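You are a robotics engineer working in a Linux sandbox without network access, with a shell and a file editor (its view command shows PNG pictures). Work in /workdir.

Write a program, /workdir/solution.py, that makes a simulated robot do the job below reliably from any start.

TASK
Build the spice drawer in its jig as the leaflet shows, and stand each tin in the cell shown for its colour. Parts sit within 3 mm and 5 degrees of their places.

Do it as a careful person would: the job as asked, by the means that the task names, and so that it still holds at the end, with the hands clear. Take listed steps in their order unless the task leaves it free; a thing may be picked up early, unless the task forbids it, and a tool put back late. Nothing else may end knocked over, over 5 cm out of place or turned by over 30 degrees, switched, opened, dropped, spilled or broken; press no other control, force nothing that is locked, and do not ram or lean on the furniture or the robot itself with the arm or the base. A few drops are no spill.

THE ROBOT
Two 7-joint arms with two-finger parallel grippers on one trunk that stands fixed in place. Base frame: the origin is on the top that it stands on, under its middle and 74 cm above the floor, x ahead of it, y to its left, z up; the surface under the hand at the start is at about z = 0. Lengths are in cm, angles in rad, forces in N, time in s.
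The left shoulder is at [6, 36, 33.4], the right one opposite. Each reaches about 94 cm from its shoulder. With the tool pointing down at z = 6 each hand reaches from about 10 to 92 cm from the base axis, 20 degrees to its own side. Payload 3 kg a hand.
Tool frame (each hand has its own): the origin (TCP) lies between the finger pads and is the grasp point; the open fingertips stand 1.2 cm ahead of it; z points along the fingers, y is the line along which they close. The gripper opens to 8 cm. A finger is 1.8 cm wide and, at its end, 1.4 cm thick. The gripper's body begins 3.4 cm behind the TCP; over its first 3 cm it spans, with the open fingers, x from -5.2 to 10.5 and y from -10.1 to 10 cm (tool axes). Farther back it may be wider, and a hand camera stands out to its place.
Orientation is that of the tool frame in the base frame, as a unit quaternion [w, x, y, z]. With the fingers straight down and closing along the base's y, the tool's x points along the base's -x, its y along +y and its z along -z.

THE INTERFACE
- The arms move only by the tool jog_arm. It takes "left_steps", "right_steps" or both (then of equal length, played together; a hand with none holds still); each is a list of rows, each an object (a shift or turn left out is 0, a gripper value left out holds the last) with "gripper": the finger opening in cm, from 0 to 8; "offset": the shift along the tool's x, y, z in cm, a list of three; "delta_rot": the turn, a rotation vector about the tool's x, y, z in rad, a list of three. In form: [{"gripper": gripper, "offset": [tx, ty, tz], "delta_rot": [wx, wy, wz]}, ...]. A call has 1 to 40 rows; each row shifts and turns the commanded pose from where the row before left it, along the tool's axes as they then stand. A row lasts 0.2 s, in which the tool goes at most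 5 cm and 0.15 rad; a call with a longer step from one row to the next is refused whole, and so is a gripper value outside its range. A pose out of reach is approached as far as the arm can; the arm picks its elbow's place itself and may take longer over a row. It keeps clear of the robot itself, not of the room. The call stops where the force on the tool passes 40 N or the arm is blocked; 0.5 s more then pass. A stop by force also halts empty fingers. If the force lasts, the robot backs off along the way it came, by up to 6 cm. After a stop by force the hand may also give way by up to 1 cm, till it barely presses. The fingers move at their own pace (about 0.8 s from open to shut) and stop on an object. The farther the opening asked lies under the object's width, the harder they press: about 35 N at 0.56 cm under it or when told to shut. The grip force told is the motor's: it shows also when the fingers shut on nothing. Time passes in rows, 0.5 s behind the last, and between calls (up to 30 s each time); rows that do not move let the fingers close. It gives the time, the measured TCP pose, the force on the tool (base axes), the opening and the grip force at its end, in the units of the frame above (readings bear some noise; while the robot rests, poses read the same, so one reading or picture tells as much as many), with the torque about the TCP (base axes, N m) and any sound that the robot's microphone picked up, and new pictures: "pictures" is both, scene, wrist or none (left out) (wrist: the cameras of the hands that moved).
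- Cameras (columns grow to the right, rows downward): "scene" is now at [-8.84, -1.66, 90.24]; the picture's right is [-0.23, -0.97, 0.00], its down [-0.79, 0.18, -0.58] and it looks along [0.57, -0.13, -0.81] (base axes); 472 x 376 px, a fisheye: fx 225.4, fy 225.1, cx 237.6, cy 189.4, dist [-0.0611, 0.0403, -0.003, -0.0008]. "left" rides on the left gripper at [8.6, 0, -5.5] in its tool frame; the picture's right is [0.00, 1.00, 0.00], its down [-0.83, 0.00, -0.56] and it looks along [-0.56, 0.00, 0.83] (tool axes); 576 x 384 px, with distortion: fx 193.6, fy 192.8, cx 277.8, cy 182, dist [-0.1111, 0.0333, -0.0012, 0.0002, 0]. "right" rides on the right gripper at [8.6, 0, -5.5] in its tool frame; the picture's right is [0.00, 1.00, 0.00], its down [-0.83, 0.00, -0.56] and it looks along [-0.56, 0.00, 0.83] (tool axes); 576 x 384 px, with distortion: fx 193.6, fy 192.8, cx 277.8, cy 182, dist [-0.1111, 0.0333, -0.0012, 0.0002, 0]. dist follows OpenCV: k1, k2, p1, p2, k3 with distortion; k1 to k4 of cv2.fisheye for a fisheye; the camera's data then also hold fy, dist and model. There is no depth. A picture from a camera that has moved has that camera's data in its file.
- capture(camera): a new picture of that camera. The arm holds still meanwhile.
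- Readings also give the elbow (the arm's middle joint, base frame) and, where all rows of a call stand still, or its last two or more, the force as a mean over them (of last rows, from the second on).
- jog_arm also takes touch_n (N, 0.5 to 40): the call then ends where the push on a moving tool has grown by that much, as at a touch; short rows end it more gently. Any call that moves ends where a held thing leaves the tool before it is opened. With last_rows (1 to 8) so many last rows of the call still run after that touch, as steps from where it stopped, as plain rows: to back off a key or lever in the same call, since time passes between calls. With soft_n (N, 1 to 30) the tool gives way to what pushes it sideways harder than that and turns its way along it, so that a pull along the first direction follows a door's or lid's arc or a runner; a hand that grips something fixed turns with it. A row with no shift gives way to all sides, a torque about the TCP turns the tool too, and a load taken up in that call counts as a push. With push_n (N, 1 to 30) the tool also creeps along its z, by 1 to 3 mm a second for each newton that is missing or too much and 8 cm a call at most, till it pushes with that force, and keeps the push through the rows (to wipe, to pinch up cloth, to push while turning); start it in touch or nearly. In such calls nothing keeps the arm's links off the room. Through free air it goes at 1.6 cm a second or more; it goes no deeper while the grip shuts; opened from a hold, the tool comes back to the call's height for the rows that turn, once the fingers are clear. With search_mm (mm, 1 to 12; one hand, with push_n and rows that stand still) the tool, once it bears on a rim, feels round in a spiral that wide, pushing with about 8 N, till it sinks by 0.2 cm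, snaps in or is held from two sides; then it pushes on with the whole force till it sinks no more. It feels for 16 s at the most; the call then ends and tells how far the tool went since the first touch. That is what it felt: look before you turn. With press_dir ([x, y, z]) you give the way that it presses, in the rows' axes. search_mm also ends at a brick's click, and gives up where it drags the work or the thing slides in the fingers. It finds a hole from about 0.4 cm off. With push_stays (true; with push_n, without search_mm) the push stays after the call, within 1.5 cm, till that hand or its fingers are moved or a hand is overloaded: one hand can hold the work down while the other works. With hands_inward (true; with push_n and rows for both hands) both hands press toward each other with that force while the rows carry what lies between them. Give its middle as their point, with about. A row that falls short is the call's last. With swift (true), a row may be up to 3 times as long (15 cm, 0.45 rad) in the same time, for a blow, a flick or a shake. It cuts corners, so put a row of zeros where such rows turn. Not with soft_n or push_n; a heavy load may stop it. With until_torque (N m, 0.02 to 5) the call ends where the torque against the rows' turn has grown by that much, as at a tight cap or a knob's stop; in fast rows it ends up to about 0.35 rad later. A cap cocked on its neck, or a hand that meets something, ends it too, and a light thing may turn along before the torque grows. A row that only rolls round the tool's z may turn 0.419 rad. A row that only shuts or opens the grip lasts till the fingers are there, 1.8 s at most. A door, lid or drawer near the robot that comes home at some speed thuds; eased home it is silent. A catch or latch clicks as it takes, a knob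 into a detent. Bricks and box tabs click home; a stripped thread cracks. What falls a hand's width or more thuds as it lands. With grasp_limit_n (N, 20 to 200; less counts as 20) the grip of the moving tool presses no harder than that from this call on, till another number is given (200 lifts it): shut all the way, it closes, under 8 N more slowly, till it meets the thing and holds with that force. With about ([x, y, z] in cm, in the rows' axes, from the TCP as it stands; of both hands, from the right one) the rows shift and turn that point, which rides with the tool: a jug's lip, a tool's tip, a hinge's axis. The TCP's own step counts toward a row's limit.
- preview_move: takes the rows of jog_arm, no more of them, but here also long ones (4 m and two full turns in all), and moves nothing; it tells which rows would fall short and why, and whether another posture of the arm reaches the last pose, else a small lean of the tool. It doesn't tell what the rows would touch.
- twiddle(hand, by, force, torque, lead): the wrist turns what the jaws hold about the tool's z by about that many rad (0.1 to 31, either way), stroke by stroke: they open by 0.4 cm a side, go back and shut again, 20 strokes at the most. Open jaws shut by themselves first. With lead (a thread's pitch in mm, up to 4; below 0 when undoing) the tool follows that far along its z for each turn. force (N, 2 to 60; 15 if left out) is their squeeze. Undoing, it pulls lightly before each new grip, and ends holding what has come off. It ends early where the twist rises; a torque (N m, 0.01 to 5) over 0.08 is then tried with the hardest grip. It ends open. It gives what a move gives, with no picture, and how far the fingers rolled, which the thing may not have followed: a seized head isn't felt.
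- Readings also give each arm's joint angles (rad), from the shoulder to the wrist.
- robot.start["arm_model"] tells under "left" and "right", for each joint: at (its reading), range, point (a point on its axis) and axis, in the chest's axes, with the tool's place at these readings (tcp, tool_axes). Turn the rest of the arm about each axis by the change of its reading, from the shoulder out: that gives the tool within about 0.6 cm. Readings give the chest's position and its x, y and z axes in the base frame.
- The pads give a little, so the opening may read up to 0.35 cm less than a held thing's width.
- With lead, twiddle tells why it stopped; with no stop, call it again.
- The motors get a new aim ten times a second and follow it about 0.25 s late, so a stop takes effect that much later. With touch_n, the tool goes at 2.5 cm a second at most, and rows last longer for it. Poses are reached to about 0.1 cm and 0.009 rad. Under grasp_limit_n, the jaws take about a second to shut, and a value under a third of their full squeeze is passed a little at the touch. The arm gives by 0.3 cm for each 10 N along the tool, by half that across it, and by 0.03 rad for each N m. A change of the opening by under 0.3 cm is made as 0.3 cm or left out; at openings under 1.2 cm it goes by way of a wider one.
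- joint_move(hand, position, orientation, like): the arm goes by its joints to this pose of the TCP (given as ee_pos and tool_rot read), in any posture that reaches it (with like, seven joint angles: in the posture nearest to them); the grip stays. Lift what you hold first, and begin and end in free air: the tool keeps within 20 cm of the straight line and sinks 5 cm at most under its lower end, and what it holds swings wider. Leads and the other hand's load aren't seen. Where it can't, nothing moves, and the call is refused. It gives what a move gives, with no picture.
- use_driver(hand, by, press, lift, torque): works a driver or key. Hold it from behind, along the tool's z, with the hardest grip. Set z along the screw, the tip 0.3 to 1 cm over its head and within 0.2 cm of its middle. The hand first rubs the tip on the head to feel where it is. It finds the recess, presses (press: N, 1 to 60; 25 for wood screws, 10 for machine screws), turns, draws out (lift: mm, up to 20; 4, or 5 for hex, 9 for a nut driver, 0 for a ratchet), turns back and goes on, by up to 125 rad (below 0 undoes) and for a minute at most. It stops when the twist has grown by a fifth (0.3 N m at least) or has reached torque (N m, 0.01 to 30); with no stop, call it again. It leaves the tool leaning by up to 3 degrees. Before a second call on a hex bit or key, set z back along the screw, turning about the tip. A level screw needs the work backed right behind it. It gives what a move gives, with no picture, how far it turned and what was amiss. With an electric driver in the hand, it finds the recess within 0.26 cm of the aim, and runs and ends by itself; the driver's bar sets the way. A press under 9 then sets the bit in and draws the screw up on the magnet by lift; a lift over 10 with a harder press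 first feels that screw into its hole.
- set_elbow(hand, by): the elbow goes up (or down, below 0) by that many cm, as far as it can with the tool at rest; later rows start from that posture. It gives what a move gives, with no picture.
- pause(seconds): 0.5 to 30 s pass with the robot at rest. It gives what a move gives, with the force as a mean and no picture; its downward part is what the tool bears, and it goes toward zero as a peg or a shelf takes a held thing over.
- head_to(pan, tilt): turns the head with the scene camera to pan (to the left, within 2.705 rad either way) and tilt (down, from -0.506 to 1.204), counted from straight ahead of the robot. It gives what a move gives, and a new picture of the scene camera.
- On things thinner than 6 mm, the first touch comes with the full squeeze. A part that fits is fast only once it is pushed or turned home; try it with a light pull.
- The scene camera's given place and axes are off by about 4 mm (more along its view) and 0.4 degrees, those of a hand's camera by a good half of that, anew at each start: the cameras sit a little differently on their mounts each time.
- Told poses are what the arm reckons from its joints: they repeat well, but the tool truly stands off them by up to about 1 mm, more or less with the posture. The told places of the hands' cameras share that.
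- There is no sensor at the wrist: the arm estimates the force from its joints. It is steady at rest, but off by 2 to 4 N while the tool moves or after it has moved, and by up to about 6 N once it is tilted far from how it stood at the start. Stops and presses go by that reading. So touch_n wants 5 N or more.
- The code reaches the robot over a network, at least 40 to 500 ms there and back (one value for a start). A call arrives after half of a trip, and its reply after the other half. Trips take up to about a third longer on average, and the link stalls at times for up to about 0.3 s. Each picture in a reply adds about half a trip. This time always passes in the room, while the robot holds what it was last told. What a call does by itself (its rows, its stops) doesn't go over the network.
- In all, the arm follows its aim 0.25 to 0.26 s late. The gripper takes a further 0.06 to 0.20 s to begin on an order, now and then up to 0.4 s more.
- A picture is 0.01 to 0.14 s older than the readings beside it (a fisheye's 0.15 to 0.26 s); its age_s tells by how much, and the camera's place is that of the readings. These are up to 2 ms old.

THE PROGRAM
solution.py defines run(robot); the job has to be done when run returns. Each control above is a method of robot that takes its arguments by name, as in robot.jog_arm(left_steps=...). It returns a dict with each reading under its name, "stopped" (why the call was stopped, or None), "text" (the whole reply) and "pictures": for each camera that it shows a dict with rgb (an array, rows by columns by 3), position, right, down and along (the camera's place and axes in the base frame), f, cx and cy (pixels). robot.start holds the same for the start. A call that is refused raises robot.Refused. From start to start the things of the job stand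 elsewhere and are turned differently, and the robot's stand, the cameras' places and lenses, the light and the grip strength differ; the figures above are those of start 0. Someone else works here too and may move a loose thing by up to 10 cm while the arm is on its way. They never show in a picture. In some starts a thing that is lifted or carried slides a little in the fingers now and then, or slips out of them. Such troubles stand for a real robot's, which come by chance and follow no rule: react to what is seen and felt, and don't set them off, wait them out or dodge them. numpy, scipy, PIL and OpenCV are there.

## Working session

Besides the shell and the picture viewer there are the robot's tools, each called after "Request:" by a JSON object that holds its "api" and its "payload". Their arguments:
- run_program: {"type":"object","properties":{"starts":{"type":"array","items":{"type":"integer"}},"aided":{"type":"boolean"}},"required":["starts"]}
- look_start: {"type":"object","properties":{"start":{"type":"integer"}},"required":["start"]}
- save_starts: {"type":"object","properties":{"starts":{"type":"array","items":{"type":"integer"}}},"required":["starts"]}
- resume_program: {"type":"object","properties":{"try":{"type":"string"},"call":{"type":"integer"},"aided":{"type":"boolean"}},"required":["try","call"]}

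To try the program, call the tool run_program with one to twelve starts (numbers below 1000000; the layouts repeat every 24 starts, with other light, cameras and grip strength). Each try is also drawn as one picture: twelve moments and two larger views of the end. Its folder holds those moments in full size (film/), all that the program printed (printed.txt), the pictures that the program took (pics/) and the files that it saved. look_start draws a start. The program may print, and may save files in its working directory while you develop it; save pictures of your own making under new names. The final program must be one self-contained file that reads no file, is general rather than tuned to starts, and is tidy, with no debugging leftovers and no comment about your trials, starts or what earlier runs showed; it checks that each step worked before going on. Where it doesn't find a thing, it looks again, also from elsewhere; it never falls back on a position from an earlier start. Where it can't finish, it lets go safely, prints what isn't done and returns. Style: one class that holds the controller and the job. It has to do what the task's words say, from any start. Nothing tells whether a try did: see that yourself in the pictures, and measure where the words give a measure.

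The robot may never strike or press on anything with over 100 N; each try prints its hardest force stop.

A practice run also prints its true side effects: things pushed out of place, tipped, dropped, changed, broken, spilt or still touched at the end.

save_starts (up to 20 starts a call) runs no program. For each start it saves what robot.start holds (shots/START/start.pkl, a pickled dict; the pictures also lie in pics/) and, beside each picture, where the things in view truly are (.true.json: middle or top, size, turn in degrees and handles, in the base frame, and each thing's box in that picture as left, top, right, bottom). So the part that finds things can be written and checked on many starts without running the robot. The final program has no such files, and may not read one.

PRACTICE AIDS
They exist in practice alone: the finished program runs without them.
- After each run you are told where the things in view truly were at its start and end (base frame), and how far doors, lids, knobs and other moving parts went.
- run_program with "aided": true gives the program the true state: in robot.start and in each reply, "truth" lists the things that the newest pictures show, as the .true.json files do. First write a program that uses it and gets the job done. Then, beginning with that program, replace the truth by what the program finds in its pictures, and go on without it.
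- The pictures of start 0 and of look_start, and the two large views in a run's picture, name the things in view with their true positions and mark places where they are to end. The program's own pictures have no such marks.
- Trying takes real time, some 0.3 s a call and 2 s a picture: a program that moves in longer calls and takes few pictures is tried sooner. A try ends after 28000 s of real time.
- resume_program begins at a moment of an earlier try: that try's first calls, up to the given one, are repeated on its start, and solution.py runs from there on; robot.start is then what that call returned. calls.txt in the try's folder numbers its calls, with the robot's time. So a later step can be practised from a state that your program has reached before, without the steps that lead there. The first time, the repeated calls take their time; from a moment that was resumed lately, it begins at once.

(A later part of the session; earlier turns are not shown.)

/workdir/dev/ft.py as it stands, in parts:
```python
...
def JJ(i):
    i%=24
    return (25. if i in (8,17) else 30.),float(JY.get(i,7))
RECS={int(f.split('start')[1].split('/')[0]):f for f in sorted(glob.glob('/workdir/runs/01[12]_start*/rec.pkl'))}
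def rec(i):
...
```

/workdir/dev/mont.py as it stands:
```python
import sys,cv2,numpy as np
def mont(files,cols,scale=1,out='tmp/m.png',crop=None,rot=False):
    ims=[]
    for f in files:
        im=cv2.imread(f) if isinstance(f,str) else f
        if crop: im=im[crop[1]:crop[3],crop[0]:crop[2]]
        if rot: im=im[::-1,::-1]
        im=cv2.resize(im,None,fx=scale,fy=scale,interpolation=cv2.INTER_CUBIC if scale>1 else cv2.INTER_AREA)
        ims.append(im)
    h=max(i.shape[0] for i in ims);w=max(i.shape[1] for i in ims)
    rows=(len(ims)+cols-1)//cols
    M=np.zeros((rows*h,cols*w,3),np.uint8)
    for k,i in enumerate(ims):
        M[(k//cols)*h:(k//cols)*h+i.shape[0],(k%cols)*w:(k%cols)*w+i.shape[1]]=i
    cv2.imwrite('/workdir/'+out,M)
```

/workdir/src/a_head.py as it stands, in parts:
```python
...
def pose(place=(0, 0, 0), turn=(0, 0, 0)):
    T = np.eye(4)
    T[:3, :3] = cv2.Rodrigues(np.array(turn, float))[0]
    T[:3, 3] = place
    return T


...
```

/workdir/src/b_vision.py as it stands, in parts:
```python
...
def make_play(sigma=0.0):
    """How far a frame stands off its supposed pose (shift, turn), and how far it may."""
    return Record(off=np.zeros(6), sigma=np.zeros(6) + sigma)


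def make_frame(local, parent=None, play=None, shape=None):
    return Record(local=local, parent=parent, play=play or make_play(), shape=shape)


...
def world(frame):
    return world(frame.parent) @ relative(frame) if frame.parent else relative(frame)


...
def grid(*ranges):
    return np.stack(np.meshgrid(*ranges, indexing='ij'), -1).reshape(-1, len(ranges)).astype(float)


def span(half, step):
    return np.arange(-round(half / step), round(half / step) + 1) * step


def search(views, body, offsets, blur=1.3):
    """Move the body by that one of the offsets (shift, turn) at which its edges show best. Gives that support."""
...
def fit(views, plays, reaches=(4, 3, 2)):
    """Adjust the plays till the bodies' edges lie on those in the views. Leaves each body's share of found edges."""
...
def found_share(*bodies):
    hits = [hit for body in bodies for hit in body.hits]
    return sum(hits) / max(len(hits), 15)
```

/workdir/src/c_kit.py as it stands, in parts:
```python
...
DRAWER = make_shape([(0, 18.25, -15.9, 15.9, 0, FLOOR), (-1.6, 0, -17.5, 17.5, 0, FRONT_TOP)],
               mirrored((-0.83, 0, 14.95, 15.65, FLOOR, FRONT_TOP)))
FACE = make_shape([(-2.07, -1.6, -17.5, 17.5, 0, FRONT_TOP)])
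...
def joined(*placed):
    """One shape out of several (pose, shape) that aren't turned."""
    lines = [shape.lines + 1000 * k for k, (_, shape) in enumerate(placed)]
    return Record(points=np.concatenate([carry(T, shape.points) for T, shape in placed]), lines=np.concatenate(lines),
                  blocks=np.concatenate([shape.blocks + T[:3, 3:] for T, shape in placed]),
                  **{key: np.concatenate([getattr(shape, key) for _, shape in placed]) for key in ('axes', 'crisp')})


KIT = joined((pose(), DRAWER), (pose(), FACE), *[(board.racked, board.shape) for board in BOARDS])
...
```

```bash
cd /workdir && cat > dev/g4.py <<'EOF'
from ft import *
BARE=joined((pose(),DRAWER),(pose(),FACE))
def one(V,i,shape):
    t=time.time()
    jig=make_frame(pose((30,5,0)),play=make_play((2,2,0,0,0,.1)),shape=shape)
    for v in V: v.bodies=[jig]; v.screens=[v.tool] if v.tool else []
    s=search(V,jig,grid(span(14,.6),span(35,.6),[0],[0],[0],span(.12,.06)),1.6)
    a=world(jig)[:2,3]-JJ(i)
    W=[v for v in V if v.tool]
    s2=search(W,jig,grid(span(4,.25),span(4.5,.25),[0],[0],[0],span(.04,.02)),1.2)
    b=world(jig)[:2,3]-JJ(i)
    fit(W,[jig.play],(4,3,2))
    return '%.2f %.2f %s %s %.2f %.1fs'%(s,s2,a,b,found_share(jig),time.time()-t)
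for i in sorted(RECS)[int(sys.argv[1])::2]:
    V=rec(i)[1]
    print(i,one([V[0],V[4],V[5]],i,BARE),'|',one([V[0],V[4],V[5]],i,KIT))
EOF
cd dev && (python g4.py 0 > ../tmp/g4a.txt &  python g4.py 1 > /workdir/tmp/g4.txt; wait; cat /workdir/tmp/g4*.txt)
```

```text
1 0.51 0.54 [ 0.  -0.2] [0.   0.05] 0.75 4.8s | 0.19 0.26 [ 0.  -0.2] [0.25 0.05] 0.76 17.2s
5 0.51 0.59 [0. 0.] [0. 0.] 0.83 4.0s | 0.24 0.30 [0. 0.] [0. 0.] 0.84 16.8s
8 0.48 0.55 [-0.4 -0.2] [-0.4   0.05] 0.72 4.4s | 0.15 0.22 [-0.4  0.4] [-0.15  0.15] 0.70 16.7s
14 0.50 0.59 [ 0.  -0.4] [-0.25 -0.4 ] 0.76 4.0s | 0.26 0.29 [ 0.  -0.4] [ 0.   -0.15] 0.76 18.5s
17 0.50 0.58 [-0.4 -0.4] [-0.15 -0.15] 0.75 4.6s | 0.24 0.29 [-0.4 -0.4] [-0.15 -0.4 ] 0.75 17.8s
20 0.50 0.53 [0.  0.4] [ 0.   -0.35] 0.77 4.5s | 0.21 0.25 [ 0.  -0.2] [ 0.   -0.45] 0.71 16.4s
0 0.52 0.58 [ 0.  -0.6] [ 0.   -0.35] 0.97 4.8s | 0.18 0.30 [0. 0.] [0. 0.] 0.77 16.2s
4 0.49 0.54 [0.  0.4] [0.   0.15] 0.84 4.7s | 0.17 0.21 [-0.6 -0.2] [-0.35  0.3 ] 0.64 16.6s
7 0.45 0.57 [ 0.  -0.4] [ 0.   -0.15] 0.88 4.5s | 0.13 0.28 [ 0.  -0.4] [ 0.  -0.4] 0.71 14.9s
9 0.51 0.53 [0. 0.] [0.25 0.  ] 0.90 4.7s | 0.21 0.25 [0. 0.] [0. 0.] 0.84 17.2s
15 0.50 0.55 [ 0.  -0.4] [ 0.   -0.15] 0.78 4.3s | 0.22 0.24 [ 0.  -0.4] [ 0.25 -0.4 ] 0.71 16.9s
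18 0.53 0.53 [ 0.  -0.2] [ 0.  -0.2] 0.87 4.5s | 0.21 0.26 [ 0.  -0.2] [ 0.   -0.45] 0.64 16.1s
```

```bash
cd /workdir && grep -rh -i "fall short" runs/*/printed.txt | cut -c1-700 | head -8; grep -n "preview" dev/e*.py | head; grep -rh -i "sound" runs/*/printed.txt | cut -c1-300 | head -5; grep -rh "STOPPED" runs/*/printed.txt | cut -c1-300 | sort | uniq -c | head
```

```text
{'stopped': None, 'text': "left hand would fall short: row 15 (row 15: the arm would meet the robot's body; short by 2.3 cm and 0.14 rad; another posture of the arm reaches the last pose)", 'left hand would fall short': "row 15 (row 15: the arm would meet the robot's body; short by 2.3 cm and 0.14 rad; another posture of the arm reaches the last pose)", 'pictures': {}}
dev/e2.py:8:    r=robot.preview_move(left_steps=rows); print(r)
      1 STOPPED stopped in row 12 (left hand): the force on the tool passed its limit at 45 N (the readings are from after the stop); the commanded pose is now the measured one
      1 STOPPED stopped in row 13 (left hand): the force on the tool changed by as much as was asked; the commanded pose now lies on the row's line, as far along as the tool got
      1 STOPPED stopped in row 15 (left hand): the force on the tool passed its limit at 40 N (the readings are from after the stop); the commanded pose is now the measured one
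      2 STOPPED stopped in row 2 (left hand): the force on the tool passed its limit at 40 N (the readings are from after the stop); the commanded pose is now the measured one
      2 STOPPED stopped in row 2 (left hand): the force on the tool passed its limit at 44 N (the readings are from after the stop); the commanded pose is now the measured one
      1 STOPPED stopped in row 2 (left hand): the force on the tool passed its limit at 45 N (the readings are from after the stop); the commanded pose is now the measured one
      1 STOPPED stopped in row 2 (left hand): the force on the tool passed its limit at 46 N (the readings are from after the stop) (hand on the other arm); the commanded pose is now the measured one
      1 STOPPED stopped in row 2 (left hand): the force on the tool passed its limit at 48 N (the readings are from after the stop) (hand on the other arm); the commanded pose is now the measured one
      2 STOPPED stopped in row 2 (left hand): the force on the tool passed its limit at 57 N (the readings are from after the stop) (hand on the other arm); the commanded pose is now the measured one
      1 STOPPED stopped in row 22 (left hand): the force on the tool changed by as much as was asked; the commanded pose now lies on the row's line, as far along as the tool got
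```

```bash
cd /workdir && cat dev/e7.py; tail -60 runs/009_start6/printed.txt | cut -c1-190
```

```text
def tr(r,name,near):
    if 'truth' not in r: return
    T=[t for t in r['truth'] if name in t['name']]
    if not T: return
    t=min(T,key=lambda t:np.linalg.norm(np.array(t['centre'][:2])-near[:2]))
    print('      truth',t['centre'],t['yaw'],t['tilt'],t['foot_top_z'])
def run(robot):
    A=Mv(robot); h='left'; Jx,Jy=30.,-3.
    A.go('right',[45,-45,30],down(0,0))
    jobs=[('side',[Jx+6.1,Jy+21.5],5.8,1.2,[Jx+8.6,Jy+15.3],0,8.2),
          ('side',[Jx+6.1,Jy+25.2],5.8,1.2,[Jx+8.6,Jy-15.3],0,8.2),
          ('back',[Jx+7.5,Jy+28.9],5.8,1.2,[Jx+17.6,Jy],-90,6.0),
          ('long',[Jx+7.5,Jy+32.6],4.2,.6,[Jx+11.3,Jy],-90,6.0),
          ('long',[Jx+7.5,Jy+36.3],4.2,.6,[Jx+5.3,Jy],-90,6.0),
          ('short',[Jx+15.9+2.3,Jy+40],4.2,.6,[Jx+10.6+2.3,Jy+3],0,6.0),
          ('short',[Jx+15.9+2.3,Jy+43.7],4.2,.6,[Jx+10.6+2.3,Jy-3],0,6.0)]
    for name,pk,top,th,pl,yaw,ent in jobs:
        print('=====',name)
        zg=top-0.6; H=zg-0.6
        A.go(h,pk+[15],down(),grip=th+1.2)
        A.go(h,pk+[top+2],down())
        A.rel(h,[0,0,zg-top-2],step=1.5)
        A.grip(h,0)
        A.go(h,pk+[15],down(),step=2)
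        A.go(h,pl+[15],down(yaw))
        r=A.go(h,pl+[ent+H+0.4],down(yaw),pictures='wrist'); tr(r,name,pl)
        r=A.rel(h,[0,0,-1.5],step=.15,touch_n=7,pictures='wrist'); tr(r,name,pl)
        if r['stopped']:
            r=A.last=robot.jog_arm(left_steps=[{}]*3,push_n=8,search_mm=3,pictures='wrist'); print(r['text'][-500:]); tr(r,name,pl)
            A.cmd[h]=A.pose(h)
        p=A.cmd[h][0]
        r=A.go(h,[p[0],p[1],0.8+H-0.4],step=.25,touch_n=15,pictures='wrist'); tr(r,name,pl)
        if A.pose(h)[0][2]>.8+H+0.3:
            print('NOT SEATED'); return
        A.grip(h,th+1.2)
        r=A.go(h,pl+[13],down(yaw),pictures='wrist'); tr(r,name,pl)
 l [36.1 22.2  5.2] err [ 0.05 -0.05 -0.06] [ 0.  2. -2.] t 30.2 F [-0.3, -1.0, -0.6] [0.05, -0.01, 0.07] w 2.38
  grip 1.18 23.2 [-0.3, -1.1, 0.6] [0.05, 0.16, 0.08] [36.15 22.17  5.17]
 l [36.1 22.2 15. ] err [-0.03 -0.02  0.05] [6. 0. 0.] t 33.6 F [-0.7, 0.5, -0.8] [-0.03, -0.1, 0.01] w 1.18
 l [ 38.6 -18.3  15. ] err [ 0.02 -0.08 -0.13] [6. 0. 0.] t 36.8 F [-0.7, 0.1, -1.0] [0.05, -0.02, 0.03] w 1.18
 l [ 38.6 -18.3  13.2] err [ 0.06 -0.02 -0.08] [4. 0. 0.] t 37.9 F [-1.0, -1.0, -1.0] [0.08, -0.04, -0.12] w 1.18
      truth [39.6, -18.3, 11.1] 0.0 180 [8.5, 13.7]
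 l [ 38.6 -18.3  11.7] err [ 0.05 -0.02 -0.05] [4. 0. 0.] t 41.0 F [-0.8, -0.7, -1.6] [0.11, 0.01, -0.06] w 1.18
      truth [39.6, -18.3, 9.7] 0.0 180 [7.1, 12.3]
 l [ 38.6 -18.3   5. ] err [ 0.09 -0.06  0.39] [ 6.  0. -2.] t 47.5 F [-2.3, 4.1, 11.4] [0.23, 0.09, -0.07] w 1.18
      truth [39.7, -18.3, 3.4] 0.0 180 [0.8, 6.0]
  grip 2.38 0.0 [-0.3, -0.6, 0.2] [0.15, 0.04, -0.03] [ 38.66 -18.36   5.38]
 l [ 38.6 -18.3  13. ] err [ 0.03 -0.02 -0.09] [ 4. -2. -2.] t 50.9 F [-1.7, -0.2, -0.2] [-0.01, -0.2, -0.06] w 2.38
      truth [39.6, -18.3, 3.4] 0.0 180 [0.8, 6.0]
===== back
 l [37.5 25.9 15. ] err [ 0.04 -0.01 -0.02] [ 0.  0. -2.] t 54.4 F [-0.8, 0.0, -0.6] [0.09, -0.06, -0.09] w 2.38
 l [37.5 25.9  7.8] err [ 0.06 -0.04  0.01] [ 6.  0. -2.] t 55.7 F [-1.0, -0.5, -0.2] [-0.14, -0.03, 0.05] w 2.38
 l [37.5 25.9  5.2] err [ 0.07  0.03 -0.02] [ 6.  0. -2.] t 57.0 F [-0.4, -0.1, 0.0] [-0.07, 0.09, 0.04] w 2.38
  grip 1.2 22.8 [-0.3, 0.0, 0.6] [-0.08, -0.07, 0.02] [37.58 25.93  5.2 ]
 l [37.5 25.9 15. ] err [ 0.03 -0.11  0.01] [ 6.  0. -2.] t 60.3 F [0.1, -1.4, -1.6] [0.1, 0.05, -0.09] w 1.2
 l [47.6 -3.  15. ] err [ 0.06 -0.09 -0.04] [ 1.41 -4.24 -0.  ] t 64.1 F [-0.9, -0.1, -2.3] [-0.02, -0.04, 0.02] w 1.2
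 l [47.6 -3.  11. ] err [ 0.04 -0.12 -0.02] [ 0.   -5.66 -0.  ] t 65.2 F [-0.8, -1.2, -0.1] [0.03, -0.07, 0.04] w 1.2
      truth [47.6, -3.1, 9.0] -90.0 1 [6.4, 11.6]
 l [47.6 -3.   9.5] err [ 0.05 -0.07 -0.  ] [ 1.41 -4.24 -0.  ] t 68.3 F [-1.8, -0.9, -1.5] [0.16, -0.13, 0.05] w 1.2
      truth [47.7, -3.0, 7.5] -90.0 1 [4.9, 10.1]
 l [47.6 -3.   5. ] err [ 0.09 -0.05  0.39] [ 1.41 -1.41 -0.  ] t 73.3 F [-2.3, 3.4, 8.8] [0.1, 0.24, 0.01] w 1.2
      truth [47.7, -3.0, 3.4] -90.0 0 [0.8, 6.0]
  grip 2.38 0.0 [0.1, -1.0, -0.9] [0.19, 0.11, 0.08] [47.7  -3.06  5.38]
 l [47.6 -3.  13. ] err [ 0.06 -0.06 -0.16] [ 0.   -2.83 -0.  ] t 77.1 F [-1.3, -0.5, -0.6] [0.03, -0.05, -0.02] w 2.38
      truth [47.7, -3.0, 3.4] -90.0 0 [0.8, 6.0]
===== long
 l [37.5 29.6 15. ] err [ 0.1  -0.04  0.  ] [-4.  2.  2.] t 80.6 F [-1.2, -0.2, -0.2] [0.05, -0.14, 0.02] w 1.78
 l [37.5 29.6  6.2] err [ 0.12 -0.05  0.05] [ 4. -2. -2.] t 82.2 F [-0.3, -0.2, -0.4] [-0.08, -0.12, 0.01] w 1.78
 l [37.5 29.6  3.6] err [ 0.09 -0.05  0.02] [ 2. -2. -2.] t 83.5 F [-1.0, -0.3, -1.0] [0.11, -0.09, 0.05] w 1.78
  grip 0.56 23.1 [-1.0, -0.4, -0.9] [0.09, -0.11, 0.06] [37.56 29.56  3.61]
 l [37.5 29.6 15. ] err [ 0.09 -0.07  0.04] [ 2. -2. -2.] t 87.2 F [-0.2, -0.4, -0.8] [0.05, 0.05, 0.06] w 0.56
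 l [41.3 -3.  15. ] err [ 0.07 -0.06 -0.1 ] [ 1.41 -1.41 -1.41] t 90.5 F [-0.4, -0.5, -0.1] [0.0, 0.08, 0.06] w 0.56
 l [41.3 -3.   9.4] err [ 0.06 -0.04 -0.08] [ 0.   -2.83  1.41] t 91.8 F [-0.6, -0.3, -0.6] [0.03, -0.05, 0.0] w 0.56
      truth [41.4, -3.0, 8.1] -90.0 0 [6.3, 9.9]
 l [41.3 -3.   7.9] err [ 0.07  0.01 -0.06] [ 0.   -2.83  1.41] t 94.9 F [-1.4, -1.0, -0.6] [0.18, -0.07, 0.05] w 0.56
      truth [41.4, -2.9, 6.6] -90.0 0 [4.8, 8.5]
 l [41.3 -3.   3.4] err [ 0.11 -0.03  0.42] [-1.41 -1.41  1.41] t 99.6 F [-3.7, 2.9, 10.3] [-0.09, 0.06, 0.06] w 0.56
      truth [41.4, -3.0, 2.6] -90.0 0 [0.8, 4.4]
  grip 1.84 0.0 [-0.3, -0.7, -0.7] [-0.01, 0.04, 0.1] [41.41 -3.04  3.81]
 l [41.3 -3.  13. ] err [ 0.06 -0.02 -0.04] [-1.41 -1.41  1.41] t 103.2 F [-1.3, -0.5, -1.3] [-0.04, -0.03, -0.03] w 1.84
      truth [41.4, -3.0, 2.6] -90.0 0 [0.8, 4.4]
===== long
 l [37.5 33.3 15. ] err [0.05 0.02 0.03] [-2. -4.  0.] t 106.7 F [0.1, -1.1, -1.3] [0.05, -0.01, 0.04] w 1.84
 l [37.5 33.3  6.2] err [ 0.15 -0.01  0.15] [ 4. -2. -4.] t 108.2 F [0.3, 0.1, -0.5] [-0.01, 0.01, -0.01] w 1.84
 l [37.5 33.3  3.6] err [ 0.11 -0.02  0.09] [ 2. -2. -2.] t 109.6 F [0.3, -1.9, -0.7] [0.22, -0.05, 0.03] w 1.84
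  grip 0.56 23.0 [0.4, -1.9, -0.5] [0.23, -0.08, 0.04] [37.6  33.28  3.7 ]
 l [37.5 33.3 15. ] err [ 0.07 -0.04  0.08] [ 2. -2. -2.] t 113.2 F [-0.4, 0.5, -1.3] [-0.16, 0.06, -0.05] w 0.56
 l [35.3 -3.  15. ] err [ 0.05 -0.09 -0.03] [-2.83 -0.   -0.  ] t 116.5 F [-0.8, 0.7, -2.2] [-0.05, -0.02, -0.08] w 0.56
 l [35.3 -3.   9.4] err [ 0.02 -0.03 -0.08] [-2.83 -0.    1.41] t 117.8 F [-0.1, -0.1, 0.9] [-0.02, -0.01, -0.02] w 0.56
      truth [35.3, -2.9, 8.0] -90.0 0 [6.2, 9.8]
 l [35.3 -3.   7.9] err [ 0.06 -0.01 -0.03] [-2.83 -0.    1.41] t 120.9 F [-1.4, -0.1, -0.1] [-0.05, -0.14, 0.04] w 0.56
      truth [35.3, -2.9, 6.6] -90.0 0 [4.8, 8.4]
STOPPED stopped in row 15 (left hand): the force on the tool passed its limit at 40 N (the readings are from after the stop); the commanded pose is now the measured one
 l [35.3 -3.   3.4] err [ 0.01 -0.02  1.36] [-7.07  4.24 -1.41] t 125.0 F [-0.8, 0.0, -0.7] [0.03, 0.03, 0.06] w 0.56
      truth [35.3, -2.9, 3.5] -90.0 0 [1.6, 5.3]
NOT SEATED
```

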